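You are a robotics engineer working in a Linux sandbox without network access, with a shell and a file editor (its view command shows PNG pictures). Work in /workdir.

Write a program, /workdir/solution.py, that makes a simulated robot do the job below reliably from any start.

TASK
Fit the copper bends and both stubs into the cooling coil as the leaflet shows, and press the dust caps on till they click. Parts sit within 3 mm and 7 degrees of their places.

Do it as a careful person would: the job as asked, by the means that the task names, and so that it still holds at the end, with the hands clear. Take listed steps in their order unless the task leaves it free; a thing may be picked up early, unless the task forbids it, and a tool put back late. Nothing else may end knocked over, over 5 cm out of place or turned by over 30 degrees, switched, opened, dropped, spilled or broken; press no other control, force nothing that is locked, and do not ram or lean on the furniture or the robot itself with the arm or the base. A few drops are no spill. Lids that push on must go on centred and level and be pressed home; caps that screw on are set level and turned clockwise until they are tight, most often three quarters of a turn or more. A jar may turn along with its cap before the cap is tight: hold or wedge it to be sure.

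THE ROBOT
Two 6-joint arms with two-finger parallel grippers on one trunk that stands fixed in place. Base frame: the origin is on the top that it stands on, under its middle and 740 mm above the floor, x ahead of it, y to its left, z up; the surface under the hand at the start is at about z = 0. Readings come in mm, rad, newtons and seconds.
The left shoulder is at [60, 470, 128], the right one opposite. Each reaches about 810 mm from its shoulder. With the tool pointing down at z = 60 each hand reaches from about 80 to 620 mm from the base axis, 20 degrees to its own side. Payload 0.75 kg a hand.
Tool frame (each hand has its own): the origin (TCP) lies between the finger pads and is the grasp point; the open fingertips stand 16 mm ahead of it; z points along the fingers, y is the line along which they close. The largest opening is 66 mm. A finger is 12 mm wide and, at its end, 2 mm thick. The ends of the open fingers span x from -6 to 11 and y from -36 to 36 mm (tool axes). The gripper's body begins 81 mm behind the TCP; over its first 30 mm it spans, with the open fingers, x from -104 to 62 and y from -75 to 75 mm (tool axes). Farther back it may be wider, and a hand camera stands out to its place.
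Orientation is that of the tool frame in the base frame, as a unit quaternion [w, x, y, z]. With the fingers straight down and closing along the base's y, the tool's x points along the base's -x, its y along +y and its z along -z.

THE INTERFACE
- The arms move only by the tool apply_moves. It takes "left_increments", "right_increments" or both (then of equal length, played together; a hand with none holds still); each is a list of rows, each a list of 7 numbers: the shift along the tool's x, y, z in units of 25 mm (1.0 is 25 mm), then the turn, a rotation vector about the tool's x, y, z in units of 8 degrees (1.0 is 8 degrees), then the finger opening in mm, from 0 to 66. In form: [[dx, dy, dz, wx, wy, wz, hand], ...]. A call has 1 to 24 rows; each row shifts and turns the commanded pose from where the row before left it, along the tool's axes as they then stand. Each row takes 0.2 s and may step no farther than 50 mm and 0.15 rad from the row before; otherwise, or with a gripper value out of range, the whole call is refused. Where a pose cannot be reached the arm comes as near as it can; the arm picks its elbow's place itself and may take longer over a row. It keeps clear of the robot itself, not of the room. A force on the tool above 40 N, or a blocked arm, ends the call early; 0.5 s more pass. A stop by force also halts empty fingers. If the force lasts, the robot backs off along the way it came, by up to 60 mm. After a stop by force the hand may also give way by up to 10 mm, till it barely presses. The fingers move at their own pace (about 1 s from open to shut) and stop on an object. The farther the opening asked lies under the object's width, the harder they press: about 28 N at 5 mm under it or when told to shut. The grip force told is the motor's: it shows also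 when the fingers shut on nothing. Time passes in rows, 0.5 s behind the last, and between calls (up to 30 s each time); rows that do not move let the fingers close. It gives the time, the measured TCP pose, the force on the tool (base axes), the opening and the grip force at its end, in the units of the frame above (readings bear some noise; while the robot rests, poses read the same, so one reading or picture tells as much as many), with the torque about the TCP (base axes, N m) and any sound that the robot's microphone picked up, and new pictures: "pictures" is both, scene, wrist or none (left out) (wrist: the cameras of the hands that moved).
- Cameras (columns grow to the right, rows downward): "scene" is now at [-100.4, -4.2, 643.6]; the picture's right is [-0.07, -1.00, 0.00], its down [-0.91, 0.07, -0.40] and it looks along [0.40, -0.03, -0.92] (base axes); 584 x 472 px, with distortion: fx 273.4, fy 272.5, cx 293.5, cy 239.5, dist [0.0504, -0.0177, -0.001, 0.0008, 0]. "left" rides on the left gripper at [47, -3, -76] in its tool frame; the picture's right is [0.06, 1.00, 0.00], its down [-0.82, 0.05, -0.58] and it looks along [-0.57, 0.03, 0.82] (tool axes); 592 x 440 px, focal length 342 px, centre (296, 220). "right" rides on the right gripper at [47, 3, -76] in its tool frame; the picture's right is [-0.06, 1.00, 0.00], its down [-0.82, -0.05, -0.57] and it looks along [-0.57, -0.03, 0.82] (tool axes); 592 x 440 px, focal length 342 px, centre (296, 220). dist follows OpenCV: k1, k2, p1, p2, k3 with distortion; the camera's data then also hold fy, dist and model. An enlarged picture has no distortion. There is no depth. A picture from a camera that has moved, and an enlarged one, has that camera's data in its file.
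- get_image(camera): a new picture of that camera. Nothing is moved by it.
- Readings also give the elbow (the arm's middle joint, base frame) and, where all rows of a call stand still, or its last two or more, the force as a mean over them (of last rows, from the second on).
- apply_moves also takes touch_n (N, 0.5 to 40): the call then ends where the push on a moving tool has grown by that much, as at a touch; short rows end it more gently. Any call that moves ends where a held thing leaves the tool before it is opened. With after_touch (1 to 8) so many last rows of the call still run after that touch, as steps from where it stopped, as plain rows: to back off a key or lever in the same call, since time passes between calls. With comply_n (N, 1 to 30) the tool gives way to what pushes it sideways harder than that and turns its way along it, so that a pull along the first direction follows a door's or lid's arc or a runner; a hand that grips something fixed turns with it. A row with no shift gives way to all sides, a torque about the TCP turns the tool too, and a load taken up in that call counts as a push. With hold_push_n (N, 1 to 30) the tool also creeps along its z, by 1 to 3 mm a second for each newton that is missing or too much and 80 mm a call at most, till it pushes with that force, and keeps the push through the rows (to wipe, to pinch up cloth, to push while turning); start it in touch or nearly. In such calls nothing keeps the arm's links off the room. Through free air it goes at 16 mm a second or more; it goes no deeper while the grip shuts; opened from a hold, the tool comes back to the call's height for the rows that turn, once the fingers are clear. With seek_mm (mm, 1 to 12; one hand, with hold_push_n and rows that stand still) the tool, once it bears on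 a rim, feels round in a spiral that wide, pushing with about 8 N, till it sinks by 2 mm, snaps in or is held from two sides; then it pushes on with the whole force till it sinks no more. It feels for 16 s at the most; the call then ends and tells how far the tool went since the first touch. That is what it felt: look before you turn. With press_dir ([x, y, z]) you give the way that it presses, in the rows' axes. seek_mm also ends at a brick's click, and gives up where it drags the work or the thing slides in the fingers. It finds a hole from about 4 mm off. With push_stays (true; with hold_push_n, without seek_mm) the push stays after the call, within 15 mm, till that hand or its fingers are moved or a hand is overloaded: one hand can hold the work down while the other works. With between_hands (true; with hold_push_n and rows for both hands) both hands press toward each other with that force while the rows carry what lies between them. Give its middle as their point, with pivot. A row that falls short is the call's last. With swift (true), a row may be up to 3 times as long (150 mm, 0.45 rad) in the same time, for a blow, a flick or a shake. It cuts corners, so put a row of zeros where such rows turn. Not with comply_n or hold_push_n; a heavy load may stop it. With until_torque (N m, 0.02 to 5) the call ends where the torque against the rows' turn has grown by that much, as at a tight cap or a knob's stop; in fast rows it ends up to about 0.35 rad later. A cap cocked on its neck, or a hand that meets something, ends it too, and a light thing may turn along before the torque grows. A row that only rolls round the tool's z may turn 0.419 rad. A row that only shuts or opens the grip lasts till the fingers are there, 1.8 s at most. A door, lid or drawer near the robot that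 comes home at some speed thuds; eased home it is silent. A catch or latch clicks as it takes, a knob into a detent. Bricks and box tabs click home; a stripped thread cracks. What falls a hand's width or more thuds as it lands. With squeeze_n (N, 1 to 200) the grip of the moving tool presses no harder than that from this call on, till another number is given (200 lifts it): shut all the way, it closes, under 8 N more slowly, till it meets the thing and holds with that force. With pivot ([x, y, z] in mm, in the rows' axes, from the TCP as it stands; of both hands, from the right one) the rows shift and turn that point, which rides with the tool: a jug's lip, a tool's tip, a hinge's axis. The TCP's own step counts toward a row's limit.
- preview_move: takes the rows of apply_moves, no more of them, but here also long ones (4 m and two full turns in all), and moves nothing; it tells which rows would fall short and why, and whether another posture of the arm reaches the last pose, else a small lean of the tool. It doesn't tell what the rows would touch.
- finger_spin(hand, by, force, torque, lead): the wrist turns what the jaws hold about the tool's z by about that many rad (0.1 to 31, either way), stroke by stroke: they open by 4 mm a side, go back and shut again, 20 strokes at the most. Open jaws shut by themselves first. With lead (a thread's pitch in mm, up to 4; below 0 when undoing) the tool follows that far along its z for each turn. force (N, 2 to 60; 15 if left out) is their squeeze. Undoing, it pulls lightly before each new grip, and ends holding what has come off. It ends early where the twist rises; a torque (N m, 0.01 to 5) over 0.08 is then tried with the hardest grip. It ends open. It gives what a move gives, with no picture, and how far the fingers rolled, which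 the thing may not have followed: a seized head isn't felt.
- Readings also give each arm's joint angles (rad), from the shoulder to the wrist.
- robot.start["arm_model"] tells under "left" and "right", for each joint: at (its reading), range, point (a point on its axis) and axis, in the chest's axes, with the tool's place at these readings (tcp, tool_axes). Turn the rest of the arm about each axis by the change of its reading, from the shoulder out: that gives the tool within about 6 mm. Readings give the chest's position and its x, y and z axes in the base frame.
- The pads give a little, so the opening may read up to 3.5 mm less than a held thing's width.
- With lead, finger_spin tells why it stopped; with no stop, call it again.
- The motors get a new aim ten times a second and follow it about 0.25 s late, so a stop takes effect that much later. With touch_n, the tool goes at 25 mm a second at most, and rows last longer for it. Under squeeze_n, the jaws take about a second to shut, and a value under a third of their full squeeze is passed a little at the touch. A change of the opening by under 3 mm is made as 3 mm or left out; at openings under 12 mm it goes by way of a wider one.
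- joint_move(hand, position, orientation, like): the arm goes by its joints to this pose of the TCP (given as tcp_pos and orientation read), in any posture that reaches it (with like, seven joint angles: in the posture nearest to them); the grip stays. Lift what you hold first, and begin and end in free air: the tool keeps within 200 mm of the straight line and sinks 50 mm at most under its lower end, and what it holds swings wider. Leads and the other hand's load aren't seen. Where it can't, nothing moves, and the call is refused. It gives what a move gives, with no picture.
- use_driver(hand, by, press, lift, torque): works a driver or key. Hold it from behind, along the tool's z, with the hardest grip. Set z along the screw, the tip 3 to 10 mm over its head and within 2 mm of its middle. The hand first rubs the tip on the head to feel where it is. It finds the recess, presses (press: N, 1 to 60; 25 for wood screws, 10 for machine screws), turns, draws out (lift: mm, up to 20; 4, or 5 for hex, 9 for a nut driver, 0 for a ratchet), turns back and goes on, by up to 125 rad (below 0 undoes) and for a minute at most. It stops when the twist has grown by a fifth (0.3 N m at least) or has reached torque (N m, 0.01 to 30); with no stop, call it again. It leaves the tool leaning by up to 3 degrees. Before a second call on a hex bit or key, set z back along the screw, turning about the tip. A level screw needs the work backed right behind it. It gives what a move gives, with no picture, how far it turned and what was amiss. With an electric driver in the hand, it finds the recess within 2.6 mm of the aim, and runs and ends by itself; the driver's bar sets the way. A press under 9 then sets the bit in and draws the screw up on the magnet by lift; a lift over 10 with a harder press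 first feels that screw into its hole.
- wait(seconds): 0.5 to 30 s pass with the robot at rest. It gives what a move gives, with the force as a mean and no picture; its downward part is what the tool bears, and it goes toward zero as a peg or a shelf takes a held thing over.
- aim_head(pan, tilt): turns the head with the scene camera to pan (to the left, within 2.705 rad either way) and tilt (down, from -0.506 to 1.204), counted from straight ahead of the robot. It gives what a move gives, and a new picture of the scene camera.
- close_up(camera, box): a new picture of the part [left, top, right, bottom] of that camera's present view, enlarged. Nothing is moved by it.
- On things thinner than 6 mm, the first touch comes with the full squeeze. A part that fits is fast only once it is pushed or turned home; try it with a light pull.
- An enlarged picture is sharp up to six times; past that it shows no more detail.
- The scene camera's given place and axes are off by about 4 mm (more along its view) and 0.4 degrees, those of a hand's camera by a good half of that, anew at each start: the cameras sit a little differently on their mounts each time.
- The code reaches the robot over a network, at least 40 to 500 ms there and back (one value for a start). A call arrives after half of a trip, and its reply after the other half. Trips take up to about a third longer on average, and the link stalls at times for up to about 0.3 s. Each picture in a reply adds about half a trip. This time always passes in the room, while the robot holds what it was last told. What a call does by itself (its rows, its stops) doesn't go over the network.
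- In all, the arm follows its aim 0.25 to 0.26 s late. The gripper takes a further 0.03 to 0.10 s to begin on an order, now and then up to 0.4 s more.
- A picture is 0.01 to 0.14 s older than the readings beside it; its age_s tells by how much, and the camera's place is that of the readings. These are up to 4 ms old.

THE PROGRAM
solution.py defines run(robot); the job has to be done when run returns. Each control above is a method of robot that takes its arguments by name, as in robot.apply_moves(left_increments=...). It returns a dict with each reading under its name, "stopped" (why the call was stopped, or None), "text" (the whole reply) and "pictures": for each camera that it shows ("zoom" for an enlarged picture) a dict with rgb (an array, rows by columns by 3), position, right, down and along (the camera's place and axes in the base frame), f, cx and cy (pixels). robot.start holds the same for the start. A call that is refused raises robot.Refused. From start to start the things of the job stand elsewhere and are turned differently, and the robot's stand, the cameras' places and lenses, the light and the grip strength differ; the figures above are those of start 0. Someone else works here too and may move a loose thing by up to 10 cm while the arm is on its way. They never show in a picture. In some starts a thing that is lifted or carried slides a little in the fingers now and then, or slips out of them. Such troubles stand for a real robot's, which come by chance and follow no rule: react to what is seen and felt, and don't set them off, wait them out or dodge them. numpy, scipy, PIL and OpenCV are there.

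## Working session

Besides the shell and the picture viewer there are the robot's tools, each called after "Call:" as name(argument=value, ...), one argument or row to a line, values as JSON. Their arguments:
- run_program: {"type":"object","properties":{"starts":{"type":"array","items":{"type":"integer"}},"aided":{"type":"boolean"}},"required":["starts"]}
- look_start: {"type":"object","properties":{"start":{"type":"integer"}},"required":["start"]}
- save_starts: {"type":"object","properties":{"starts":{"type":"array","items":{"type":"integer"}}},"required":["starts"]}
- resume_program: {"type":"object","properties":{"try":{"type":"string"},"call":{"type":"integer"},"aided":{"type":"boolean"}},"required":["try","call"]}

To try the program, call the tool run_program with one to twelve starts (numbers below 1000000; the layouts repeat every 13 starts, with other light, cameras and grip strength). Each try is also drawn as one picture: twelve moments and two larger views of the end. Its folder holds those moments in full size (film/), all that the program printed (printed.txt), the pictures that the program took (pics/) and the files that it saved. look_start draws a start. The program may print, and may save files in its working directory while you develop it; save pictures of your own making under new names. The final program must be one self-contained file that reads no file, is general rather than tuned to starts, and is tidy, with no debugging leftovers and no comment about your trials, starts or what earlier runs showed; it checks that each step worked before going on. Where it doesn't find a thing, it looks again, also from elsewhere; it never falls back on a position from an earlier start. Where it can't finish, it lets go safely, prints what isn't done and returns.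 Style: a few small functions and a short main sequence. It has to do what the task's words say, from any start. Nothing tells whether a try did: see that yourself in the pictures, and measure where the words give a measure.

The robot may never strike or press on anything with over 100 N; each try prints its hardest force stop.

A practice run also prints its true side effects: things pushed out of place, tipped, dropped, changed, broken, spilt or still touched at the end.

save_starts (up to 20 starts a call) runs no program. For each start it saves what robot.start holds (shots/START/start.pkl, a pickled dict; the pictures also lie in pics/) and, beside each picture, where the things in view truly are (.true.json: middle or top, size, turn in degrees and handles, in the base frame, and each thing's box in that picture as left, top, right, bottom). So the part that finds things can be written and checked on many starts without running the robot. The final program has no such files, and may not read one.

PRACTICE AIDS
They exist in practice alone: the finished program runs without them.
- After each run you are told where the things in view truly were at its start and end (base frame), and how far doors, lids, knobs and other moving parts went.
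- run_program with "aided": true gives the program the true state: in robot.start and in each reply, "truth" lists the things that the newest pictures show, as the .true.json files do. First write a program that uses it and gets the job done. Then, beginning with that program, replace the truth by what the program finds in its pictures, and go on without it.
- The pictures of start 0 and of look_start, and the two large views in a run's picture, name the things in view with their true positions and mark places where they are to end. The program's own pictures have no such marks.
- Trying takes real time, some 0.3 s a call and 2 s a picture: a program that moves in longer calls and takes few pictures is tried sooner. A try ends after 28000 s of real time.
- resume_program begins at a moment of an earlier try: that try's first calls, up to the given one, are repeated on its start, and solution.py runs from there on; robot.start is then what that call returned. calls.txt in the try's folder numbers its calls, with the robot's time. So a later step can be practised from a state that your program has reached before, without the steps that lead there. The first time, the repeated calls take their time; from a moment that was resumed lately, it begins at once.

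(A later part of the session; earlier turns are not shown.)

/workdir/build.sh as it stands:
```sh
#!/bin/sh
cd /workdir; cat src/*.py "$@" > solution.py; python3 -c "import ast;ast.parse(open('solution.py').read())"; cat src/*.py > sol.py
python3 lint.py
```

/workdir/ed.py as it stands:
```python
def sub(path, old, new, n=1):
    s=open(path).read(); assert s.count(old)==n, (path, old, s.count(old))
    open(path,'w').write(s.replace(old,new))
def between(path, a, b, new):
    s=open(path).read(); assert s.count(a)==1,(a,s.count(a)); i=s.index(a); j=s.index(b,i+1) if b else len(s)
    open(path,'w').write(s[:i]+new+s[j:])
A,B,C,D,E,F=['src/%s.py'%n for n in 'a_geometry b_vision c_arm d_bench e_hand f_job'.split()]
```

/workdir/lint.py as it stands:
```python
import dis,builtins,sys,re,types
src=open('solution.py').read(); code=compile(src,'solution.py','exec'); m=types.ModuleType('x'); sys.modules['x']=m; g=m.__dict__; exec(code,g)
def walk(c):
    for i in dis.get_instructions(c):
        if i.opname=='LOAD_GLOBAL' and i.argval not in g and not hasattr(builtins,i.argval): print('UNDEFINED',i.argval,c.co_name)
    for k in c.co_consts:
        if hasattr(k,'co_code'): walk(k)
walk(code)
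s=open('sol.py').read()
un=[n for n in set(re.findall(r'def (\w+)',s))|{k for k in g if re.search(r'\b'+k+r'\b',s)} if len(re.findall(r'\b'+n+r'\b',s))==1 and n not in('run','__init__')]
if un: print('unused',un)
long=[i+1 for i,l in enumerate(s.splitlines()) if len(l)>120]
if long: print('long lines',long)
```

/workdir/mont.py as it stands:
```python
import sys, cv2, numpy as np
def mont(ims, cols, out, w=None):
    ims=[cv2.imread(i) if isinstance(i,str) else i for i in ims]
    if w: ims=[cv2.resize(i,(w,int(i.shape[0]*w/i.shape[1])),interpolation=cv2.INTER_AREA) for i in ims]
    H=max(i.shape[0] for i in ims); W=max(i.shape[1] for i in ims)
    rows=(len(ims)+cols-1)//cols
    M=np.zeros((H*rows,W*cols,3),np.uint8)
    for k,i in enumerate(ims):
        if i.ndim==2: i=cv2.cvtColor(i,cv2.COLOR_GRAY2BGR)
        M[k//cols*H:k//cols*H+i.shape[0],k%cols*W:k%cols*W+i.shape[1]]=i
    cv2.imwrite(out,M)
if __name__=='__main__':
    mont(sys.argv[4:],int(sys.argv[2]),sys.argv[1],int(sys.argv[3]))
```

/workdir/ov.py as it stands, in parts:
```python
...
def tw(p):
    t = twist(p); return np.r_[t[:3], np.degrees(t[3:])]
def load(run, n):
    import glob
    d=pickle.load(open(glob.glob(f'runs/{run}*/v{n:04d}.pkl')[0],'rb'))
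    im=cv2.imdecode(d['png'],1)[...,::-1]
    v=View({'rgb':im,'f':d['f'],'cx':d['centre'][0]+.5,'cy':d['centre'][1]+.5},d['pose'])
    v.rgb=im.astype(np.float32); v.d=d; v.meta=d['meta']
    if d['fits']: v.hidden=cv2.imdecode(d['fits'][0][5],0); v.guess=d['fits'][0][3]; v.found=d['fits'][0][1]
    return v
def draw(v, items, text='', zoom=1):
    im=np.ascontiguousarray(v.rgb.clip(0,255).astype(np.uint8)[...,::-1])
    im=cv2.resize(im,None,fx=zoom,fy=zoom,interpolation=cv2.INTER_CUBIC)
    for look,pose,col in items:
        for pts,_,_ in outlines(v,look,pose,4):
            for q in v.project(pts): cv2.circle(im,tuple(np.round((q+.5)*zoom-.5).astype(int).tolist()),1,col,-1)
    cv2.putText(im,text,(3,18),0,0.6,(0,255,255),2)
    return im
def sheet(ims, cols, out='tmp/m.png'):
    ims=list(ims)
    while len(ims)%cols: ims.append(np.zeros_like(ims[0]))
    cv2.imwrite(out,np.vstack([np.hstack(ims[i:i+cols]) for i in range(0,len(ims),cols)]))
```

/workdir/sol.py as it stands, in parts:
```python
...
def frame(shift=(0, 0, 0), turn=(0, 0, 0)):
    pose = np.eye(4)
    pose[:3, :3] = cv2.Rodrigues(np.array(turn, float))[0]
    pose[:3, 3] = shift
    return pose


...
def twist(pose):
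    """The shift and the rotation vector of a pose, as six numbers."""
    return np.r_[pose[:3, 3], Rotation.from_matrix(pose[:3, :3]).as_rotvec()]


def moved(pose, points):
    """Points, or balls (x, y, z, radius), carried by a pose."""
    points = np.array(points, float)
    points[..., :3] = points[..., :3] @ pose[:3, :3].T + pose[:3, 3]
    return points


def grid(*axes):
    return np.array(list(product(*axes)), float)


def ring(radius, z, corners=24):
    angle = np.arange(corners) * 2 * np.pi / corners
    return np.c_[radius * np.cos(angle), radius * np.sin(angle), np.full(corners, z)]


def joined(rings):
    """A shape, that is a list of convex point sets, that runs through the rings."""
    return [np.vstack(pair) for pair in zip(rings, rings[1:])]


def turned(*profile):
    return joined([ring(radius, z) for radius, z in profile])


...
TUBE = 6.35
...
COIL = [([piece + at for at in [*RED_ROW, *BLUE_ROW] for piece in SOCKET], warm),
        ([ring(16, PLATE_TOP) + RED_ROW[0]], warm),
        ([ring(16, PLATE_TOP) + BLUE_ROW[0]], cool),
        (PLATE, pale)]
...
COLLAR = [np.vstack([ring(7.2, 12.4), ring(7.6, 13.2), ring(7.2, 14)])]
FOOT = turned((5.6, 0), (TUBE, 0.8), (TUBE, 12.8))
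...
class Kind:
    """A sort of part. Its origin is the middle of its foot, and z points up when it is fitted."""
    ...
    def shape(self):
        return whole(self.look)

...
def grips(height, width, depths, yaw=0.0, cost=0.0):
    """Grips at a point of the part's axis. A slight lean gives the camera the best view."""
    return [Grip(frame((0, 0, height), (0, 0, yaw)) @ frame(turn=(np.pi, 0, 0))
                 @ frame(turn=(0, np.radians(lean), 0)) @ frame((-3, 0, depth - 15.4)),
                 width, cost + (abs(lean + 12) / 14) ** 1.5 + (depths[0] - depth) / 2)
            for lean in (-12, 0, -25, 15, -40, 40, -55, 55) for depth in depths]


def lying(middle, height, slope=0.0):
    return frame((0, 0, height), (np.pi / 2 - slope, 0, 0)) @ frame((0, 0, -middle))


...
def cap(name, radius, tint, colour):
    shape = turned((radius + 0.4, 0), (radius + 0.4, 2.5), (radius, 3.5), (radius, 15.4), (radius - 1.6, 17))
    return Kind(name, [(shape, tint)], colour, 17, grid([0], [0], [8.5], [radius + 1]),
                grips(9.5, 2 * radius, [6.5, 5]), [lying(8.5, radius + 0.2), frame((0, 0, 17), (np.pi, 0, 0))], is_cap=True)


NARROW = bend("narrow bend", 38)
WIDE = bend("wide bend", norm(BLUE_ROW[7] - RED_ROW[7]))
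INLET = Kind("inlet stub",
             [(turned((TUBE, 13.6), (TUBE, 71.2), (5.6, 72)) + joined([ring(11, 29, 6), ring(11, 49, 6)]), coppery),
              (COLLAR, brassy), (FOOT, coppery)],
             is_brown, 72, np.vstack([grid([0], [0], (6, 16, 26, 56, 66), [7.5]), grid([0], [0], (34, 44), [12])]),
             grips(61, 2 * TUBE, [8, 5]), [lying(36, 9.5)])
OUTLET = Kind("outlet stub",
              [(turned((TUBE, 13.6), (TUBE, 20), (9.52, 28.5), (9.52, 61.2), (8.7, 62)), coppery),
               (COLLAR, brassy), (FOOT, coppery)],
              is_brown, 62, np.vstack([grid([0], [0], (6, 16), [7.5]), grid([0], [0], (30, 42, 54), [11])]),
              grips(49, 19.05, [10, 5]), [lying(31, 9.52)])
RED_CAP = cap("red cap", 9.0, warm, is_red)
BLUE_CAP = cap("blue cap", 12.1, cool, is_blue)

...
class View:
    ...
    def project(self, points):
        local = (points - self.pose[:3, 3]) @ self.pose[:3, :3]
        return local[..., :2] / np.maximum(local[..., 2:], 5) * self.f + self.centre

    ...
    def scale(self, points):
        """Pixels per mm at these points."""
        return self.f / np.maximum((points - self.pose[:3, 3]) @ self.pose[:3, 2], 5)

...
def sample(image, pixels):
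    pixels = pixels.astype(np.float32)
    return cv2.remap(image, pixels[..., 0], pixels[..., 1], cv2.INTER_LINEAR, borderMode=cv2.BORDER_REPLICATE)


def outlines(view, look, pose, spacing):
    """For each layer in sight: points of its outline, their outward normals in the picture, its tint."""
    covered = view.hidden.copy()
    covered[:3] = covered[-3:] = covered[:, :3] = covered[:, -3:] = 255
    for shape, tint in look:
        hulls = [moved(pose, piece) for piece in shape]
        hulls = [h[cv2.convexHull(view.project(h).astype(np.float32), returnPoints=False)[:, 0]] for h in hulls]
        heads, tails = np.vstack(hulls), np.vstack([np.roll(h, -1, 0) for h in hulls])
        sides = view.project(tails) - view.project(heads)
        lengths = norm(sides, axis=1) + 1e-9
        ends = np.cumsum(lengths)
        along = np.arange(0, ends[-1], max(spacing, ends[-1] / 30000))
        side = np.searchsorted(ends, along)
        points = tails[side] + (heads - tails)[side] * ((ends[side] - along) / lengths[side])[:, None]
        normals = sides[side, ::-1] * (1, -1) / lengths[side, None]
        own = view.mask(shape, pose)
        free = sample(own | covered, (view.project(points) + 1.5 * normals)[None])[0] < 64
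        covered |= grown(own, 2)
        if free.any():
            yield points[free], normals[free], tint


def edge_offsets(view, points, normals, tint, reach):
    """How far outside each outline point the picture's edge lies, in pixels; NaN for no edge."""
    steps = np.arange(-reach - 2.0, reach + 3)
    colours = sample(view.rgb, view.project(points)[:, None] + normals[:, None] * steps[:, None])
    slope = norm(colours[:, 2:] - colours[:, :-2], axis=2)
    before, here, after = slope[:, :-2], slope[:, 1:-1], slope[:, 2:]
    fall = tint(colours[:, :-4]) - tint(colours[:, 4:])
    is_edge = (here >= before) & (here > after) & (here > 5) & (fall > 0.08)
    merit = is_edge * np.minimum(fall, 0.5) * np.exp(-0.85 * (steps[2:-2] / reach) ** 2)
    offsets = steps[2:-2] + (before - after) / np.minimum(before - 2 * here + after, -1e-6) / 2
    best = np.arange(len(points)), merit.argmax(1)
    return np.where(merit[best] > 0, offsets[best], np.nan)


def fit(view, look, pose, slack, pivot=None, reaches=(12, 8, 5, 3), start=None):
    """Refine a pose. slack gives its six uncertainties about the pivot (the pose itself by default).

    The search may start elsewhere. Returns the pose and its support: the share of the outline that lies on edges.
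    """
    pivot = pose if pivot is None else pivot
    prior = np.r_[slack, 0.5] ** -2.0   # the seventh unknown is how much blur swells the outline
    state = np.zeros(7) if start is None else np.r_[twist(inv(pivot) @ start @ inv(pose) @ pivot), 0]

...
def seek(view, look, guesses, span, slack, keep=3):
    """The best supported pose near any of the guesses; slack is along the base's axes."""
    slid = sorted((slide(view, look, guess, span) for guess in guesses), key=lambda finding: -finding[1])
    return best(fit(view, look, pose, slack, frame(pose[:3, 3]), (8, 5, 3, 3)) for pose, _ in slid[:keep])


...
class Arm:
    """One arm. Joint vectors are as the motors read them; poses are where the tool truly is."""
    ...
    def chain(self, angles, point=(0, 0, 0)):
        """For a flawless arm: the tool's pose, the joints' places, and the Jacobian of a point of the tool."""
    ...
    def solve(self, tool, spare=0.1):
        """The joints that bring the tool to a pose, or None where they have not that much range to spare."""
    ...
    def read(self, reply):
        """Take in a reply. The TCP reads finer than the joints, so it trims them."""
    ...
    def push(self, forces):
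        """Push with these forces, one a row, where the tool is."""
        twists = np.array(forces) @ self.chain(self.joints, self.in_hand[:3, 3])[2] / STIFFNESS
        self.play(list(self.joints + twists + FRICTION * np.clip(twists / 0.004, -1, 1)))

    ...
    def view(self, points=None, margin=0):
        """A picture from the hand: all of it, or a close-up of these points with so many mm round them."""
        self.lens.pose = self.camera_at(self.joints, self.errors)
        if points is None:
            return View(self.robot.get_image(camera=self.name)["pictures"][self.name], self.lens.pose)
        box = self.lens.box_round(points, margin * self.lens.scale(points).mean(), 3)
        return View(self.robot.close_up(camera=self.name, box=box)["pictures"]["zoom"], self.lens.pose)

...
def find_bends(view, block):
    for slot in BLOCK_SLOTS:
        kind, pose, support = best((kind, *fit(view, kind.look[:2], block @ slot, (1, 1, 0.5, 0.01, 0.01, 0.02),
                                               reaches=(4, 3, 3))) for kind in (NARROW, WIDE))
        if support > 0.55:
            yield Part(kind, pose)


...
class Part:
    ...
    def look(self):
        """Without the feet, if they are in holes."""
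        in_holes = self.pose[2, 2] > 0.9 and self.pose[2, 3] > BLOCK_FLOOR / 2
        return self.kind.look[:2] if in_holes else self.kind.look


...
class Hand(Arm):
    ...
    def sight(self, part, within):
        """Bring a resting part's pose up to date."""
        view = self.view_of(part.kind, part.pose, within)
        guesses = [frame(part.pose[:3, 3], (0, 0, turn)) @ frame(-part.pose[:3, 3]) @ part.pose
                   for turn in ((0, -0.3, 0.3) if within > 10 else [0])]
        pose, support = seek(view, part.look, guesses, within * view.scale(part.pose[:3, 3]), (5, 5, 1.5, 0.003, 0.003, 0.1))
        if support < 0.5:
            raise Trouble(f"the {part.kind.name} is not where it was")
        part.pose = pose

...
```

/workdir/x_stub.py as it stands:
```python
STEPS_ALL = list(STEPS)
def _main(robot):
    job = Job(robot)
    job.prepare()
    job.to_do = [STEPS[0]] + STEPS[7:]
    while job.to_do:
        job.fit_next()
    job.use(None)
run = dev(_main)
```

```bash
cd /workdir && grep -v "travel\|set_opening\|sight_coil\|learn_err" runs/014_start2/log.txt | sed -n '2,140p' | cut -c1-150
```

```text
[62] PICK left narrow bend [226. 367.   8.] up 1.0 cost 0.0 width 12.7 cpu 24
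  [65] sight narrow bend 0.85 at [227.14 365.99   7.48] moved [ 0.82 -0.63 -0.48] [ 0.06 -0.    0.68]
  [67] settle 2 calls, miss [-1.62  1.3   1.52] [-0.22  0.13  0.58]
  [68] sight narrow bend 0.94 at [227.37 366.3    7.39] moved [ 0.23  0.31 -0.09] [ 0.06 -0.02 -0.12]
  [70] settle 2 calls, miss [-1.29  1.51  0.35] [ 0.09  0.19 -0.09]
  [71] sight narrow bend 0.93 at [227.57 366.75   7.71] moved [0.2  0.45 0.32] [-0.01 -0.02 -0.02]
  [74] settle 3 calls, miss [0.1  0.13 0.67] [ 0.4   0.08 -0.1 ]
  [78] inspect 0.85 change [-0.44 -0.06  0.41 -0.14  0.91 -0.02] opening 11.4
[81] inspect 0.67 change [-0.13  0.01  0.14  0.02  0.21  0.04] opening 11.4
[82] sight_seat 0.86 [ 0.56 -0.11  0.13]
[83] settle 1 calls, miss [-0.81 -1.33 -0.76] [ 0.18 -0.04  0.08]
[84] inspect 0.70 change [-0.23  0.02  0.15 -0.01  0.5  -0.03] opening 11.4
[85] sight_seat 0.89 [ 0.55 -0.31  0.2 ]
[91] settle 6 calls, miss [-0.03 -0.06 -0.73] [-0.05  0.02 -0.21]
[92] dip [ 0.09 -0.07  2.18  0.98 -1.38  0.46] F [-3.1, 3.8, -1.4] 11.4
[93] glided [-0.79 -0.29 -0.96  0.08 -0.06 -0.16] F [4.0, -6.3, 4.3] 11.4
  [94] push -3 [-0.93 -0.18 -1.18  0.19 -0.05 -0.1 ] F [0.6, 1.1, 9.1] 11.4
[95] press True [-1.12 -0.44 -1.04  0.09 -0.14 -0.2 ] F [1.1, -0.4, 0.8] 11.4
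[97] let_go ===== narrow bend True ['narrow coil bend', [245.0, 140.0, 139.0], -90.0, 0, [112.0, 165.0]]
[97] PICK left inlet stub [336.  82.   0.] up 1.0 cost 0.0 width 12.7 cpu 26
  [102] sight inlet stub 0.87 at [338.35  81.93   0.46] moved [1.93 0.26 0.46] [ 0.02 -0.02  2.17]
  [103] settle 1 calls, miss [-1.23  0.61 -3.51] [ 0.01 -0.24 -0.18]
  [104] sight inlet stub 0.87 at [338.41  82.36   0.77] moved [0.06 0.43 0.31] [-0.02 -0.03  0.22]
  [105] settle 1 calls, miss [-0.6   0.21 -0.33] [-0.05 -0.12  0.08]
  [106] sight inlet stub 0.82 at [338.77  81.94   1.09] moved [ 0.35 -0.42  0.32] [-0.04 -0.04 -1.31]
  [107] settle 1 calls, miss [-0.35  0.6  -0.67] [-0.07 -0.04 -0.17]
  [111] inspect 0.82 change [-0.37 -0.08  0.24 -0.2  -0.29 -0.09] opening 11.4
[115] inspect 0.71 change [-0.03  0.03  0.44  0.01 -0.22 -0.23] opening 11.4
[116] sight_seat 0.82 [-0.   -0.19 -0.22]
[117] settle 1 calls, miss [0.52 0.79 0.9 ] [ 0.02 -0.21 -0.16]
[118] inspect 0.54 change [ 0.26  0.02 -0.31  0.02 -0.36 -0.17] opening 11.4
[119] sight_seat 0.88 [ 0.26 -0.15 -0.3 ]
[128] settle 9 calls, miss [-0.19  0.74  0.07] [-0.12  0.1   0.46]
[129] dip [-0.56 -0.11  9.52 -0.34 -0.69 -0.4 ] F [-0.3, 1.8, 0.9] 11.4
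[130] glided [-0.34 -0.08  3.15  0.07  0.43  0.05] F [3.7, -6.5, 2.8] 11.4
  [131] push -3 [ 2.96 -1.24 -0.61 -0.27 -0.12 -0.09] F [1.4, -5.4, 2.2] 11.4
[132] press True [ 2.92 -1.29 -0.7  -0.26 -0.14  0.03] F [-0.1, -2.9, -1.0] 11.4
[134] let_go ===== inlet stub True ['inlet stub', [201.0, 216.0, 148.0], 105.0, 0, [112.0, 184.0]]
[136] PICK right outlet stub [ 355. -128.    0.] up 1.0 cost 0.0 width 19.05 cpu 36
  [139] sight outlet stub 0.83 at [ 354.43 -127.5    -0.57] moved [-0.28  0.41 -0.61] [-0.04  0.09  0.65]
  [140] settle 1 calls, miss [-0.25 -1.65  1.38] [0.49 0.02 0.12]
  [141] sight outlet stub 0.80 at [ 354.43 -127.19   -0.73] moved [ 0.    0.31 -0.16] [-0.08  0.02  1.64]
  [142] settle 1 calls, miss [-0.43 -0.7  -0.69] [ 0.14 -0.05  0.09]
  [143] sight outlet stub 0.82 at [ 354.07 -127.47   -0.87] moved [-0.36 -0.28 -0.13] [-0.08  0.04 -0.22]
  [144] settle 1 calls, miss [-0.15 -0.69 -0.26] [-0.04  0.13 -0.02]
  [148] inspect 0.80 change [ 0.15  0.04  0.23  0.17 -0.5  -0.14] opening 17.4
  [152] inspect 0.86 change [ 0.09  0.03 -0.68 -0.01  0.07  0.04] opening 17.4
  [155] settle 3 calls, miss [-1.05 -0.68 -0.93] [-0.06  0.26  0.14]
  [156] dip [-1.02  0.52  1.46 -0.14  0.14 -0.3 ] F [0.6, 1.1, 3.0] 17.4
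  [159] let_go ===== outlet stub False ['wide outlet stub', [59.0, -97.0, 31.0], -30.0, 0, [0.0, 62.0]]
[162] PICK left outlet stub [  59. -100.    0.] up 1.0 cost 0.0 width 19.05 cpu 37
  [167] sight outlet stub 0.75 at [  61.37 -100.66   -1.79] moved [ 2.29 -0.71 -1.79] [ -0.05   0.1  -15.9 ]
  [168] settle 1 calls, miss [ 0.19  0.57 -3.51] [-0.13  0.37  0.08]
  [169] sight outlet stub 0.74 at [  61.36 -100.39   -1.  ] moved [-0.    0.27  0.8 ] [-0.02  0.16  1.09]
  [170] settle 1 calls, miss [-0.73 -0.21 -2.21] [ 0.05  0.13 -0.05]
  [171] sight outlet stub 0.73 at [  61.51 -100.08   -0.2 ] moved [0.15 0.31 0.79] [0.09 0.08 1.77]
  [178] settle 7 calls, miss [ 0.36  0.4  -0.73] [-0.06  0.02 -0.02]
  [182] inspect 0.77 change [ 0.82 -0.07  0.56  0.3  -0.01 -0.17] opening 17.4
[187] inspect 0.84 change [ 0.11  0.04 -0.4  -0.01 -0.42  0.02] opening 17.4
[188] sight_seat 0.84 [-0.6  -0.44  0.43]
[191] settle 3 calls, miss [ 0.4   1.   -0.49] [ 0.15 -0.39 -0.19]
[192] inspect 0.66 change [ 0.42 -0.05 -0.65 -0.08 -0.5   0.05] opening 17.4
[193] sight_seat 0.87 [ 0.28  0.22 -0.39]
[202] settle 9 calls, miss [-0.98  2.43 -2.16] [-0.06  0.17 -0.15]
[203] dip [0.74 0.27 9.66 0.06 0.16 0.28] F [-1.7, 2.2, 3.3] 17.4
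[204] glided [ 0.08 -0.03  0.46 -0.45 -0.13 -0.01] F [2.6, -2.5, 10.0] 17.4
  [205] push -3 [ 0.09  0.03  0.52 -0.65 -0.13 -0.03] F [2.7, -6.4, 11.4] 17.4
[206] press True [ 0.12 -0.05  0.56 -0.85 -0.17 -0.09] F [5.0, -6.2, 3.8] 17.4
[208] let_go ===== outlet stub True ['wide outlet stub', [245.0, 198.0, 143.0], 13.0, 0, [112.0, 174.0]]
[210] PICK right red cap [389. -78.  -0.] up 1.0 cost 0.8 width 18.0 cpu 55
  [214] sight red cap 1.00 at [388.81 -77.32  -0.9 ] moved [-0.34  0.77 -0.89] [  0.04   0.04 -17.55]
  [215] settle 1 calls, miss [-0.39 -0.49 -0.05] [-0.17 -0.56  0.13]
  [216] sight red cap 0.99 at [388.99 -77.58  -1.14] moved [ 0.17 -0.26 -0.25] [0.06 0.04 1.68]
  [217] settle 1 calls, miss [-2.11 -1.73 -1.58] [-0.1   0.27 -0.43]
  [218] sight red cap 0.95 at [388.98 -77.44  -1.36] moved [-0.01  0.14 -0.21] [0.03 0.02 1.71]
  [219] settle 1 calls, miss [0.1  0.66 0.44] [-0.08 -0.17 -0.2 ]
  [223] inspect 1.00 change [ 0.21  0.03 -0.84 -0.01 -0.39 -0.03] opening 17.2
  [227] inspect 0.98 change [ 0.2   0.01 -0.31 -0.02 -0.25  0.03] opening 17.2
  [230] settle 3 calls, miss [-0.87 -0.78 -0.91] [-0.21 -0.02  0.12]
  [231] dip [-1.06 -1.26  1.45 -0.19  0.29 29.94] F [0.6, -2.9, 8.0] 17.2
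  [234] let_go ===== red cap False ['red dust cap', [59.0, -99.0, 9.0], 165.0, 0, [0.0, 17.0]]
[237] PICK left red cap [  59. -102.    0.] up 1.0 cost 0.0 width 18.0 cpu 58
  [242] sight red cap 1.00 at [  61.63 -101.93   -0.23] moved [ 2.68 -0.31 -0.23] [ 0.06  0.12 -0.44]
  [243] settle 1 calls, miss [ 0.32  2.55 -3.73] [-0.25  0.74  0.01]
  [244] sight red cap 1.00 at [  61.78 -101.58   -0.49] moved [ 0.14  0.36 -0.26] [ 0.    0.09 -2.22]
  [245] settle 1 calls, miss [ 0.14  1.67 -1.63] [0.03 0.29 0.1 ]
  [246] sight red cap 0.93 at [  62.17 -101.54   -0.33] moved [0.39 0.04 0.17] [-0.    0.03 -2.11]
  [248] settle 2 calls, miss [ 0.05  0.14 -0.61] [-0.09  0.04 -0.13]
  [252] inspect 0.97 change [ 0.36 -0.1  -0.47  0.03  0.62  0.03] opening 17.4
[254] inspect 0.58 change [-0.19  0.12  0.68  0.07  0.01 -0.1 ] opening 17.4
[256] sight_seat 0.64 [-0.02  0.09 -0.37]
[257] settle 1 calls, miss [1.52 0.73 3.01] [-0.34 -0.34  0.15]
[258] inspect 0.67 change [ 0.3  -0.03 -0.35  0.11 -0.69 -0.18] opening 17.4
[260] sight_seat 0.67 [ 0.32 -0.11 -0.07]
[269] settle 9 calls, miss [0.41 1.2  0.01] [-0.49  0.96  0.03]
[270] dip [ 1.09 -0.42 13.04  1.67 -1.16  0.21] F [-0.3, 3.4, -1.4] 17.4
[271] glided [ 0.81  0.83  3.9  -0.46  0.25 -0.09] F [1.8, -6.9, 3.7] 17.4
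  [272] push -8 [ 1.62  3.55  3.67  0.03  0.23 -0.19] F [1.7, -3.6, 11.3] 17.4
  [273] push -13 [ 3.45  6.83  2.9   0.87 -0.01 -0.04] F [2.2, -4.1, 17.3] 17.4
  [274] push -18 [ 4.22 10.62  2.29  1.68 -0.26  0.05] F [2.8, -6.0, 18.4] 17.4
  [275] push -22 [ 5.25 13.58  1.25  2.5  -0.51  0.11] F [4.7, -7.3, 22.5] 17.4
    [276] TEXT heard: snap
  [276] push -26 [ 6.2  15.46  0.13  3.02 -0.88 -0.01] F [5.6, -9.5, 24.6] 17.4
  [277] push -30 [ 6.99 17.8  -0.49  3.58 -1.03  0.1 ] F [5.5, -9.7, 25.4] 17.4
[278] press False [ 7.07 17.19  0.13  3.43 -1.13  0.03] F [0.4, -4.5, -4.9] 17.4
[280] inspect 0.87 change [-2.08 -0.3   3.52  0.06 -1.35 -0.02] opening 17.4
[282] sight_seat RAISED Trouble('the inlet stub is not in its socket')
[282] Traceback (most recent call last):
  File "solution.py", line 1278, in run
    try: main(_Proxy(robot))
         ~~~~^^^^^^^^^^^^^^^
  File "solution.py", line 1290, in _main
    job.fit_next()
    ~~~~~~~~~~~~^^
  File "solution.py", line 1182, in fit_next
    if self.advance(*self.to_do[0]):
       ~~~~~~~~~~~~^^^^^^^^^^^^^^^^
  File "solution.py", line 1174, in advance
    hand.insert(self.bench.coil @ seat)
    ~~~~~~~~~~~^^^^^^^^^^^^^^^^^^^^^^^^
  File "solution.py", line 1073, in insert
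    target = self.sight_seat(seat)
  File "solution.py", line 1247, in f
    try: r = o(s, *a, **k)
             ~^^^^^^^^^^^^
  File "solution.py", line 1050, in sight_seat
    raise Trouble(f"the {stub.kind.name} is not in its socket")
<run_path>.Trouble: the inlet stub is not in its socket
```

```bash
cd /workdir
cat j1.py; cat > j3.py <<'E'
import sys,glob
from ov import *
run,arm,a,b=sys.argv[1],sys.argv[2],int(sys.argv[3]),int(sys.argv[4])
calls,start=pickle.load(open(glob.glob(f'runs/{run}*/calls.pkl')[0],'rb'))
class R: start=pickle.load(open('shots/2/start.pkl','rb'))
R.start.update(start)
A=Arm(R,arm); cmd=A.chain(A.aim+A.droop)[0]
for i,(n,k,r) in enumerate(calls,1):
    if n=='apply_moves' and arm+'_increments' in k:
        for row in k[arm+'_increments']: cmd=cmd@frame(np.array(row[:3])*25,np.radians(np.array(row[3:6])*8))
        if a<=i<=b:
            A.read(r); qc=A.solve(cmd,-1)
            P,pl,J=A.chain(A.joints); 
            ax=np.array([twist(A.chain(A.joints+d*1e-5)[0]@inv(P))[3:]*1e5 for d in np.eye(6)])
            tau=J.T@np.array(r[arm+'_force'])/1000+ax@np.array(r[arm+'_ft_torque'])
            print(i,'lag',(qc-A.joints)*1000,'tau',-tau,'F',r[arm+'_force'],r[arm+'_ft_torque'],r[arm+'_tcp_pos'])
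print(A.joints); print(J)
E
python3 j3.py 014_start2 left 268 279; python3 mont.py tmp/m.png 3 592 runs/014_start6/v0108.jpg runs/014_start0/v0110.jpg runs/014_start2/v0{118,192,258,260}.jpg
```

```text
from sol import *
import pickle,sys
np.set_printoptions(precision=1,suppress=True,linewidth=220,floatmode='fixed',sign=' ')
def load(d,name):
    C,S=pickle.load(open(d+'/calls.pkl','rb'))
    class R: start=dict(S,pictures=pickle.load(open('shots/0/start.pkl','rb'))['pictures'])
    a=Arm(R,name); T=a.chain(a.joints)[0]; out=[]
    for i,(n,k,r) in enumerate(C):
        qs=[]
        for row in k.get(name+'_increments',[]):
            T=T@frame(np.array(row[:3])*25,np.radians(row[3:6])*8); qs.append(a.solve(T,-1))
        if name+'_tcp_pos' in r:
            a.read(r); T=a.chain(a.joints)[0] if n=='joint_move' and k['hand']==name else T; out.append((i+1,n,qs,a.solve(T,-1),a.joints,r))
    return a,out
if __name__=='__main__':
    a,out=load(sys.argv[1],sys.argv[2]); f=lambda v:' '.join('%6.1f'%x for x in np.clip(v*1e3,-999,999))
    for p,o in zip(out,out[1:]):
        if int(sys.argv[3])<=o[0]<=int(sys.argv[4]): print('%3d %2d'%(o[0],len(o[2])),'dcmd',f(o[3]-p[3]),'| dq',f(o[4]-p[4]),'| cmd-q',f(o[3]-o[4]))
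268 lag [  0.25  -3.03  15.83   2.57 -30.77   4.72] tau [-0.02 -0.5  -1.86 -0.02 -0.88  0.03] F [-1.8, 3.6, -2.9] [-0.05, 0.02, -0.04] [196.4, 208.5, 207.8]
269 lag [  4.04   0.12   8.14   3.16 -27.98   3.1 ] tau [ 0.37 -0.27 -2.15  0.27 -1.18  0.1 ] F [-1.2, 5.9, -2.7] [-0.09, 0.02, -0.12] [196.8, 208.6, 207.1]
270 lag [  2.09   0.2   12.61   1.82 -27.45   2.29] tau [ 0.29 -0.17 -1.18  0.2  -0.66  0.08] F [-0.3, 3.4, -1.4] [-0.04, 0.05, -0.1] [197.7, 207.5, 201.9]
271 lag [ -2.74 -13.36  26.51  -1.03 -32.81   5.47] tau [-0.36  0.57  2.85 -0.31  1.45 -0.1 ] F [1.8, -6.9, 3.7] [0.08, 0.0, 0.11] [196.4, 209.2, 193.2]
272 lag [  1.04   7.09  33.77  -3.83 -21.18   9.56] tau [-0.03  3.09  4.89 -0.19  1.36 -0.04] F [1.7, -3.6, 11.3] [-0.09, 0.06, 0.02] [195.2, 211.6, 192.9]
273 lag [  1.96  10.11  42.28  -1.45 -20.62   5.56] tau [ 0.04  4.64  6.97 -0.08  1.63 -0.03] F [2.2, -4.1, 17.3] [0.05, 0.02, 0.03] [194.4, 214.9, 192.0]
274 lag [ -2.92  16.24  49.23  -0.79 -15.86   1.55] tau [-0.08  5.01  8.01 -0.14  2.26 -0.  ] F [2.8, -6.0, 18.4] [-0.16, -0.11, 0.01] [192.4, 217.9, 191.3]
275 lag [ -0.66  17.56  55.49  -1.87 -10.83   4.53] tau [ 0.16  6.03  9.86 -0.1   2.81  0.04] F [4.7, -7.3, 22.5] [-0.26, 0.01, -0.06] [191.2, 220.5, 190.1]
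276 lag [-2.51 20.93 60.81  1.2  -3.41  5.48] tau [ 0.12  6.48 11.13 -0.12  3.34  0.01] F [5.6, -9.5, 24.6] [-0.28, -0.03, -0.03] [190.6, 222.2, 188.9]
277 lag [-0.82 26.8  66.39 -2.17 -2.65  3.58] tau [ 0.16  6.75 11.49 -0.15  3.46 -0.08] F [5.5, -9.7, 25.4] [-0.36, -0.1, 0.07] [189.6, 224.3, 188.2]
278 lag [ -2.05 -15.46  17.94   2.06 -24.88   5.48] tau [-0.38 -1.61 -0.63 -0.29  0.65 -0.1 ] F [0.4, -4.5, -4.9] [0.02, -0.05, 0.11] [190.0, 223.9, 188.8]
279 lag [ -1.59 -19.48  10.57   3.27 -30.38   1.73] tau [-0.1  -1.23 -1.59 -0.11 -0.14 -0.08] F [-0.7, -0.1, -4.8] [-0.06, -0.05, 0.08] [189.8, 225.3, 216.0]
[ 1.07 -0.39  2.01  0.01  1.34 -0.12]
[[-244.7    41.88 -100.98 -170.83  -93.99    0.  ]
 [-129.79  -77.4   186.61  -92.58  172.53    0.  ]
 [  -0.   -276.98 -335.63    2.3   -36.03   -0.  ]]
```

View /workdir/tmp/m.png

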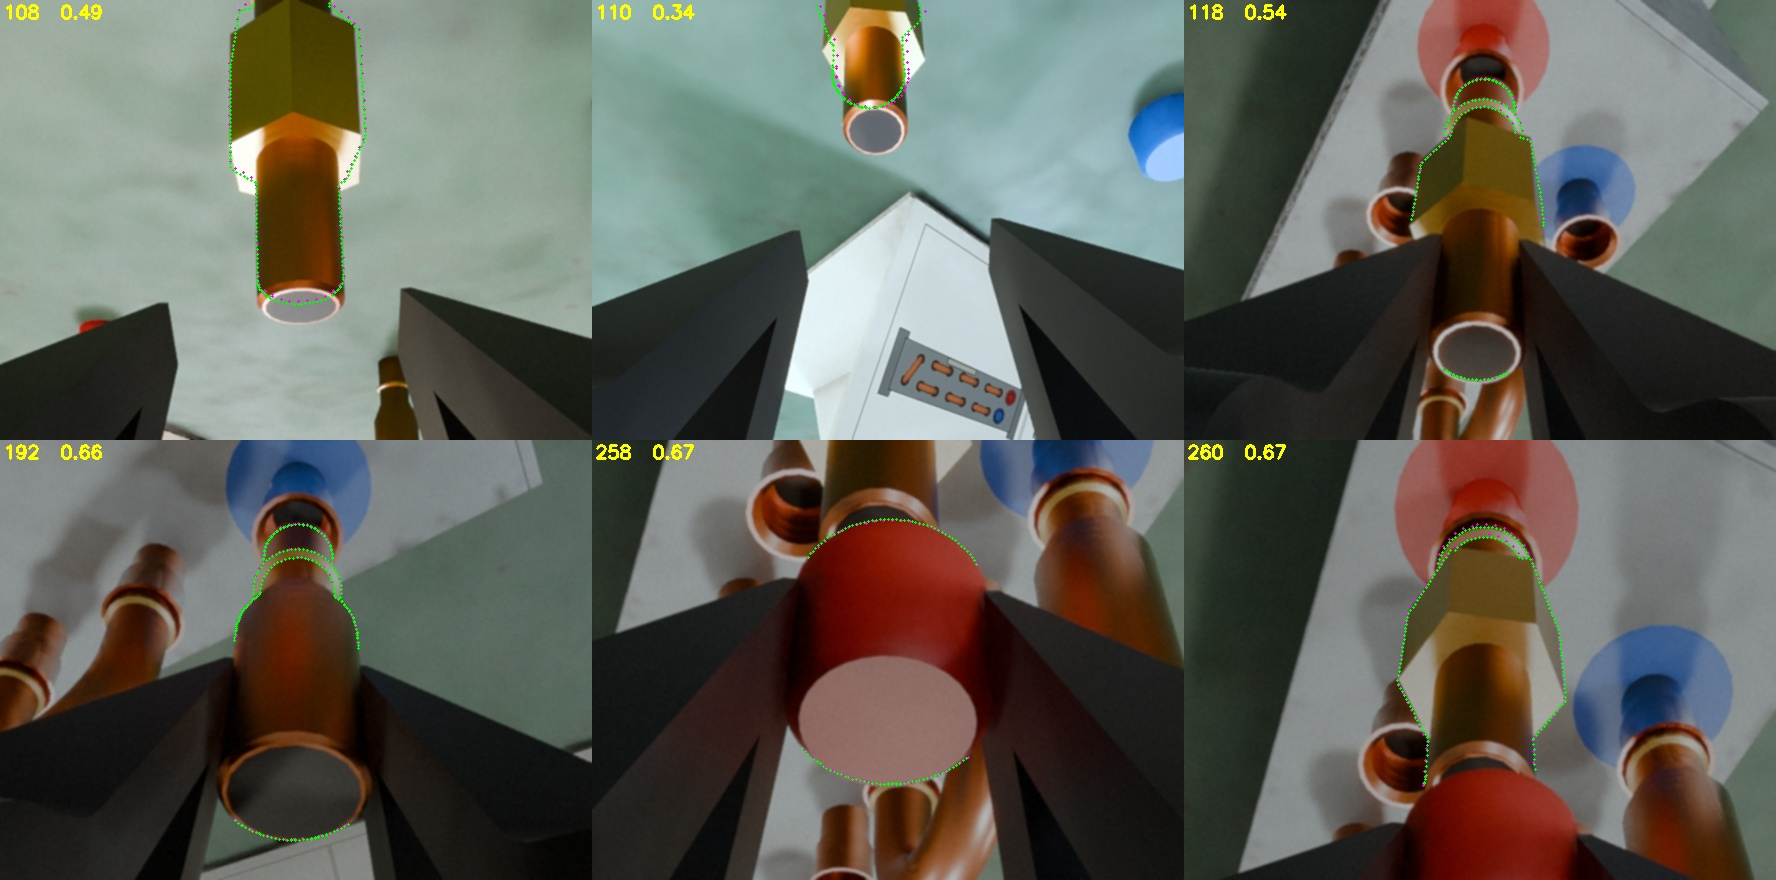

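```bash
cd /workdir
python3 j1.py runs/014_start2 left 119 131;echo; python3 j1.py runs/014_start2 left 193 205; echo; python3 j1.py runs/014_start2 left 260 271
```

```text
120  4 dcmd   -5.2    9.4   10.1    3.8  -11.3  -13.3 | dq   -0.6   12.7    7.6    0.9  -12.7   -4.0 | cmd-q    1.8    6.3    6.1    7.1    3.5  -10.8
121  2 dcmd    1.7   -5.1    2.0   -0.5    0.8    2.9 | dq    0.2    0.3    0.8    0.1    0.4    0.0 | cmd-q    3.4    1.0    7.3    6.5    3.9   -7.9
122  2 dcmd    1.3   -2.2   -5.3   -0.1    0.5    1.5 | dq    0.8   -0.7    1.2   -0.8   -2.1    0.0 | cmd-q    3.9   -0.5    0.7    7.2    6.6   -6.4
123  2 dcmd   -2.7   -1.6    2.7   -0.6   -0.7    0.7 | dq   -0.3    0.1    0.7   -0.2    0.4    0.0 | cmd-q    1.5   -2.2    2.7    6.8    5.4   -5.7
124  2 dcmd    2.1   -0.6   -3.1   -0.3   -0.2    0.3 | dq    0.1   -0.1    0.3    0.1    0.2    0.0 | cmd-q    3.5   -2.8   -0.6    6.5    5.0   -5.4
125  2 dcmd    1.6   -0.3   -1.4   -0.1    0.0    0.2 | dq    0.2    0.1    0.2    0.1    0.1   -2.0 | cmd-q    4.8   -3.2   -2.2    6.3    5.0   -3.2
126  2 dcmd    1.4   -0.1   -0.6    0.0    0.0   -0.9 | dq    2.1    0.5   -0.9    0.0    3.1    0.0 | cmd-q    4.1   -3.8   -1.9    6.3    1.9   -4.1
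127  2 dcmd   -2.9    0.5   -8.8   -0.0    1.5   -0.4 | dq    0.4   -0.4    0.1   -1.7    0.3   -3.0 | cmd-q    0.8   -2.9  -10.8    8.0    3.0   -1.5
128  2 dcmd   -1.2   -0.0   -2.6   -0.9    0.9   -1.7 | dq    0.0   -0.0   -1.3    0.0    1.5    0.0 | cmd-q   -0.4   -2.9  -12.0    7.1    2.5   -3.3
129  5 dcmd   -0.3   32.5    5.5   -0.8    1.0   -0.6 | dq   -2.2   16.4    0.1    1.9   -5.2   -2.0 | cmd-q    1.5   13.1   -6.7    4.4    8.7   -1.8
130 10 dcmd   -2.8  -36.0   53.3    3.0  -51.3   10.1 | dq    0.7  -15.6   37.1   -0.8  -42.3    9.0 | cmd-q   -1.9   -7.3    9.5    8.2   -0.3   -0.7
131  6 dcmd    0.5   13.5    1.6   -2.1   12.3   -4.3 | dq    2.1   -0.0   11.3   -2.7   -0.3    0.0 | cmd-q   -3.5    6.2   -0.2    8.8   12.3   -5.0

194  4 dcmd  -12.2   22.0   24.0    8.5   -8.5  -12.3 | dq   -4.3   16.9    6.8    5.9   -7.6   -3.0 | cmd-q   -7.6    2.5    6.7    5.4    1.3  -10.2
195  2 dcmd    3.2   -4.7   -5.4   -1.2    0.2    4.1 | dq   -0.3    1.1   -0.0    1.8   -0.6    0.0 | cmd-q   -4.2   -3.3    1.3    2.3    2.1   -6.1
196  2 dcmd   -2.6  -12.8   -3.1    0.3   -0.1    2.0 | dq   -1.9   -5.1   -0.0   -0.5    1.1   -2.0 | cmd-q   -5.0  -11.0   -1.7    3.1    1.0   -2.1
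197  2 dcmd    1.8    2.2   -3.3   -0.1    0.4    0.1 | dq    0.0   -0.3   -0.2   -0.0   -1.0    0.0 | cmd-q   -3.1   -8.5   -4.8    3.0    2.4   -2.0
198  2 dcmd    0.9    1.0   -2.3   -0.0   -0.3    0.0 | dq   -0.2   -0.3   -0.3   -0.1   -0.0    0.0 | cmd-q   -2.1   -7.2   -6.9    3.1    2.1   -2.0
199  2 dcmd    0.4    0.4   -2.0   -0.1   -0.2    0.0 | dq   -0.4    0.1   -3.5   -0.2    3.3    0.0 | cmd-q   -1.3   -7.0   -5.4    3.2   -1.4   -2.0
200  2 dcmd    0.1    9.9    7.6   -0.3    1.5    0.1 | dq   -0.3    0.1   -0.1   -0.2   -3.1    0.0 | cmd-q   -1.0    2.8    2.2    3.1    3.3   -1.9
201  2 dcmd    4.4   -5.2   13.6   -0.1   -0.6   -0.1 | dq    0.4   -0.7   10.6    3.2   -1.9    0.0 | cmd-q    3.1   -1.8    5.2   -0.1    4.5   -2.0
202  2 dcmd   -9.2   -2.4   -9.1    1.4   -1.3    0.1 | dq   -0.1    0.5   -0.5   -3.1    1.5    0.0 | cmd-q   -5.9   -4.6   -3.4    4.3    1.7   -1.9
203  5 dcmd    2.5   21.2    7.2   -0.9   -0.1    0.1 | dq   -2.7    7.7   -0.1    1.7   -9.5    0.0 | cmd-q   -0.8    8.9    3.9    1.7   11.0   -1.8
204 10 dcmd    9.5   -1.1   41.7   -5.3  -45.7    9.6 | dq    6.0    0.6   32.1   -7.5  -41.1    7.0 | cmd-q    2.7    7.2   13.5    3.9    6.4    0.8
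205  6 dcmd   -4.0   -3.4   10.4    0.4    1.1   -3.3 | dq   -0.1   -3.0    3.1   -0.1   -3.6    0.0 | cmd-q   -1.1    6.7   20.8    4.4   11.1   -2.5

261  4 dcmd    4.6   12.5    8.1   -1.8   -6.8    9.3 | dq    3.7   12.5   10.8   -1.2  -11.4    3.0 | cmd-q    1.4    4.4    5.9    5.5    7.0    3.8
262  2 dcmd    1.9   -6.1    1.4   -0.9    0.5   -3.2 | dq    2.3    0.2    0.4   -0.5    4.1    4.0 | cmd-q    1.0   -2.0    6.9    5.1    3.4   -3.4
263  2 dcmd   -3.0    5.5  -16.5   -0.7    2.1    0.5 | dq    0.7   -0.5   -1.0   -1.5    2.6    0.0 | cmd-q   -2.6    4.0   -8.6    5.9    2.9   -2.9
264  2 dcmd   -1.1    7.2   -2.5   -1.2    2.4    0.3 | dq   -0.5    7.4   -3.4   -2.3    4.1    0.0 | cmd-q   -3.2    3.9   -7.6    7.1    1.2   -2.7
265  2 dcmd    4.3    3.0   -2.2   -1.6    3.2    0.0 | dq    0.9    0.8   -1.0   -1.5    0.2    0.0 | cmd-q    0.3    6.1   -8.8    6.9    4.2   -2.6
266  2 dcmd    2.7   -6.7   -1.6   -1.4    1.8   -0.1 | dq    3.8    0.3   -2.8   -1.1    1.3    3.0 | cmd-q   -0.8   -0.9   -7.7    6.6    4.7   -5.7
267  2 dcmd   -2.0    2.8    2.6   -1.5    1.5    1.5 | dq    0.1   -0.6    0.1    0.1    1.4    0.0 | cmd-q   -2.9    2.5   -5.2    5.0    4.8   -4.2
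268  2 dcmd   -0.9    4.3    1.4   -0.7    1.4    0.8 | dq   -0.4    2.4   -1.2   -2.2    4.3    0.0 | cmd-q   -3.5    4.4   -2.5    6.5    1.9   -3.4
269  2 dcmd    3.7    5.3   -7.5   -1.4    2.8    0.3 | dq   -0.0    2.1    0.2   -2.0    0.1    2.0 | cmd-q    0.3    7.7  -10.2    7.2    4.6   -5.0
270  5 dcmd   -2.4   17.5    4.6   -2.0    1.4    1.3 | dq   -0.6   18.1   -0.6   -0.4    0.9    2.0 | cmd-q   -1.4    7.1   -5.0    5.6    5.0   -5.7
271 12 dcmd  -14.6  -44.8   75.2   14.1  -77.4  -15.8 | dq   -9.5  -30.1   61.2   17.0  -73.2  -19.0 | cmd-q   -6.5   -7.6    9.0    2.7    0.8   -2.5
```

```bash
cd /workdir && python3 - <<'E'
from ed import *
between(A,'INLET = Kind(','RED_CAP = cap(','''INLET = Kind("inlet stub",
             [([ring(5.3, 72)], dark), (turned((TUBE, 49), (TUBE, 71.2), (5.6, 72)), coppery),
              (joined([ring(11, 29, 6), ring(11, 49, 6)]), warm), (turned((TUBE, 13.6), (TUBE, 29)), coppery),
              (COLLAR, brassy), (FOOT, coppery)],
             is_brown, 72, np.vstack([grid([0], [0], (6, 16, 26, 56, 66), [7.5]), grid([0], [0], (34, 44), [12])]),
             grips(61, 2 * TUBE, [8, 5]), [lying(36, 9.5)])
OUTLET = Kind("outlet stub",
              [([ring(8.5, 62)], dark), (turned((TUBE, 20), (9.52, 28.5), (9.52, 61.2), (8.7, 62)), warm),
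               (turned((TUBE, 13.6), (TUBE, 20)), coppery), (COLLAR, brassy), (FOOT, coppery)],
              is_brown, 62, np.vstack([grid([0], [0], (6, 16), [7.5]), grid([0], [0], (30, 42, 54), [11])]),
              grips(49, 19.05, [10, 5]), [lying(31, 9.52)])
''')
sub(D,'''        return self.kind.look[:2] if in_holes else self.kind.look''','''        return self.kind.look[:-1] if in_holes and not self.kind.is_cap else self.kind.look''')
sub(D,'kind.look[:2]','kind.look[:-1]')
sub(B,'''        hulls = [moved(pose, piece) for piece in shape]
''','''        if np.ptp(shape[0][:, 2]) == 0 and (inv(pose) @ view.pose)[2, 3] < shape[0][0, 2]:
            continue    # a flat face, seen from behind
        hulls = [moved(pose, piece) for piece in shape]
''')
between(B,'def edge_offsets','def fit(','''def edge_offsets(view, points, normals, tint, reach):
    """How far outside each outline point the picture's edge lies, in pixels; NaN for no edge.

    Shiny metal mirrors its surroundings, so an edge where the tint doesn't fall counts too, but less.
    """
    steps = np.arange(-reach - 2.0, reach + 3)
    pixels = view.project(points)[:, None] + normals[:, None] * steps[:, None]
    left, right = (sample(view.rgb, pixels + normals[:, None, ::-1] * (side, -side)) for side in (1, -1))
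    colours = (left + right) / 2
    slope = norm(colours[:, 2:] - colours[:, :-2], axis=2)
    before, here, after = slope[:, :-2], slope[:, 1:-1], slope[:, 2:]
    inside, outside = colours[:, :-4], colours[:, 4:]
    fall, contrast = tint(inside) - tint(outside), norm(np.log((inside + 12) / (outside + 12)), axis=2)
    is_edge = (here >= before) & (here > after) & (here > 3 + 1.5 * norm(left - right, axis=2)[:, 2:-2])
    strength = np.clip(fall, 0, 0.5) + np.minimum(contrast, 0.6) / 5
    merit = (is_edge & (strength > 0.06)) * strength * np.exp(-0.85 * (steps[2:-2] / reach) ** 2)
    offsets = steps[2:-2] + (before - after) / np.minimum(before - 2 * here + after, -1e-6) / 2
    chosen = np.arange(len(points)), merit.argmax(1)
    return np.where(merit[chosen] > 0, offsets[chosen], np.nan)


''')
sub(E,'''                   for turn in ((0, -0.3, 0.3) if within > 10 else [0])]
        pose, support = seek(view, part.look, guesses, within * view.scale(part.pose[:3, 3]), (5, 5, 1.5, 0.003, 0.003, 0.1))''','''                   for turn in (0, -0.35, 0.35)]
        span = within * view.scale(part.pose[:3, 3])
        pose, support = seek(view, part.look, guesses, span, (5, 5, 1.5, 0.003, 0.003, 0.2))''')
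E
./build.sh; grep -h "sight \|PICK" runs/014_start6/log.txt runs/014_start0/log.txt
cat > u3.py <<'E'
from ov import *
ims=[]
def sight(run,n,kind,within,guess=None):
    v=load(run,n); g=v.guess if guess is None else guess
    G=[frame(g[:3,3],(0,0,t))@frame(-g[:3,3])@g for t in (0,-.35,.35)]
    p,s=seek(v,kind.look,G,within*v.scale(g[:3,3]),(5,5,1.5,.003,.003,.2))
    print(run,n,'%.2f'%s,tw(p)); ims.append(draw(v,[(kind.look,p,(0,255,0))],'%d %.2f'%(n,s),2)[:,380:820]); return p
def insp(run,n,kind):
    v=load(run,n); T=v.meta['tool']
    p,s=fit(v,kind.look,v.guess,(1,.3,1,.005,.02,.01),T,(8,5,3,3))
    print(run,n,'%.2f'%s,tw(inv(v.guess)@p)); ims.append(draw(v,[(kind.look,p,(0,255,0))],'%d %.2f'%(n,s),2)[:,380:820])
sight('014_start6',108,INLET,10); sight('014_start0',110,INLET,25); sight('014_start2',106,INLET,4); sight('014_start2',171,OUTLET,4)
insp('014_start2',111,INLET);insp('014_start2',118,INLET);insp('014_start2',192,OUTLET);insp('014_start2',84,NARROW)
sheet(ims,4)
E
python3 u3.py
```

```text
long lines [224, 664, 764, 765, 783]
[61] PICK left narrow bend [300. 370.   8.] up 1.0 cost 0.0 width 12.7 cpu 22
  [64] sight narrow bend 0.94 at [300.97 370.34   6.27] moved [ 0.87 -0.07 -1.43] [0.25 0.   0.29]
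  [67] sight narrow bend 0.96 at [300.86 370.29   6.33] moved [-0.11 -0.05  0.06] [0.28 0.   0.01]
  [71] sight narrow bend 0.96 at [300.66 370.5    6.89] moved [-0.19  0.2   0.56] [ 0.19  0.   -0.09]
[100] PICK right inlet stub [ 370. -241.    0.] up 1.0 cost 2.8 width 12.7 cpu 24
  [104] sight inlet stub 0.52 at [ 372.52 -243.42   -2.87] moved [ 2.21 -2.15 -2.88] [  0.02   0.04 -15.32]
  [108] sight RAISED Trouble('the inlet stub is not where it was')
[62] PICK left narrow bend [ 75. 280.   8.] up 1.0 cost 0.0 width 12.7 cpu 21
  [65] sight narrow bend 0.89 at [ 75.86 277.79   7.15] moved [ 1.03 -2.06 -0.85] [0.06 0.01 0.25]
  [70] sight narrow bend 0.93 at [ 76.07 278.05   7.24] moved [0.21 0.26 0.08] [ 0.01 -0.02  0.31]
  [74] sight narrow bend 0.94 at [ 76.49 277.89   6.99] moved [ 0.42 -0.16 -0.25] [-0.06 -0.03  0.09]
[107] PICK right inlet stub [ 245. -246.   -0.] up 1.0 cost 0.9 width 12.7 cpu 23
  [110] sight RAISED Trouble('the inlet stub is not where it was')
014_start6 108 0.82 [ 374.34 -240.52   -0.74   -0.      0.28    3.46]
014_start0 110 0.28 [ 236.45 -255.75    0.14    0.     -0.06   33.95]
014_start2 106 0.82 [338.85  81.93   1.16  -0.07  -0.1   43.84]
014_start2 171 0.94 [  61.63 -100.4    -0.48    0.03    0.35  -30.02]
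014_start2 111 0.75 [-0.65  0.04  0.18 -0.09  0.32  0.13]
014_start2 118 0.71 [ 0.76 -0.2   0.77 -0.1  -0.06  0.01]
014_start2 192 0.81 [-0.23  0.5  -0.12  0.98  0.54  0.02]
014_start2 84 0.92 [ 0.44 -0.03  0.49 -0.1  -0.62 -0.11]
```

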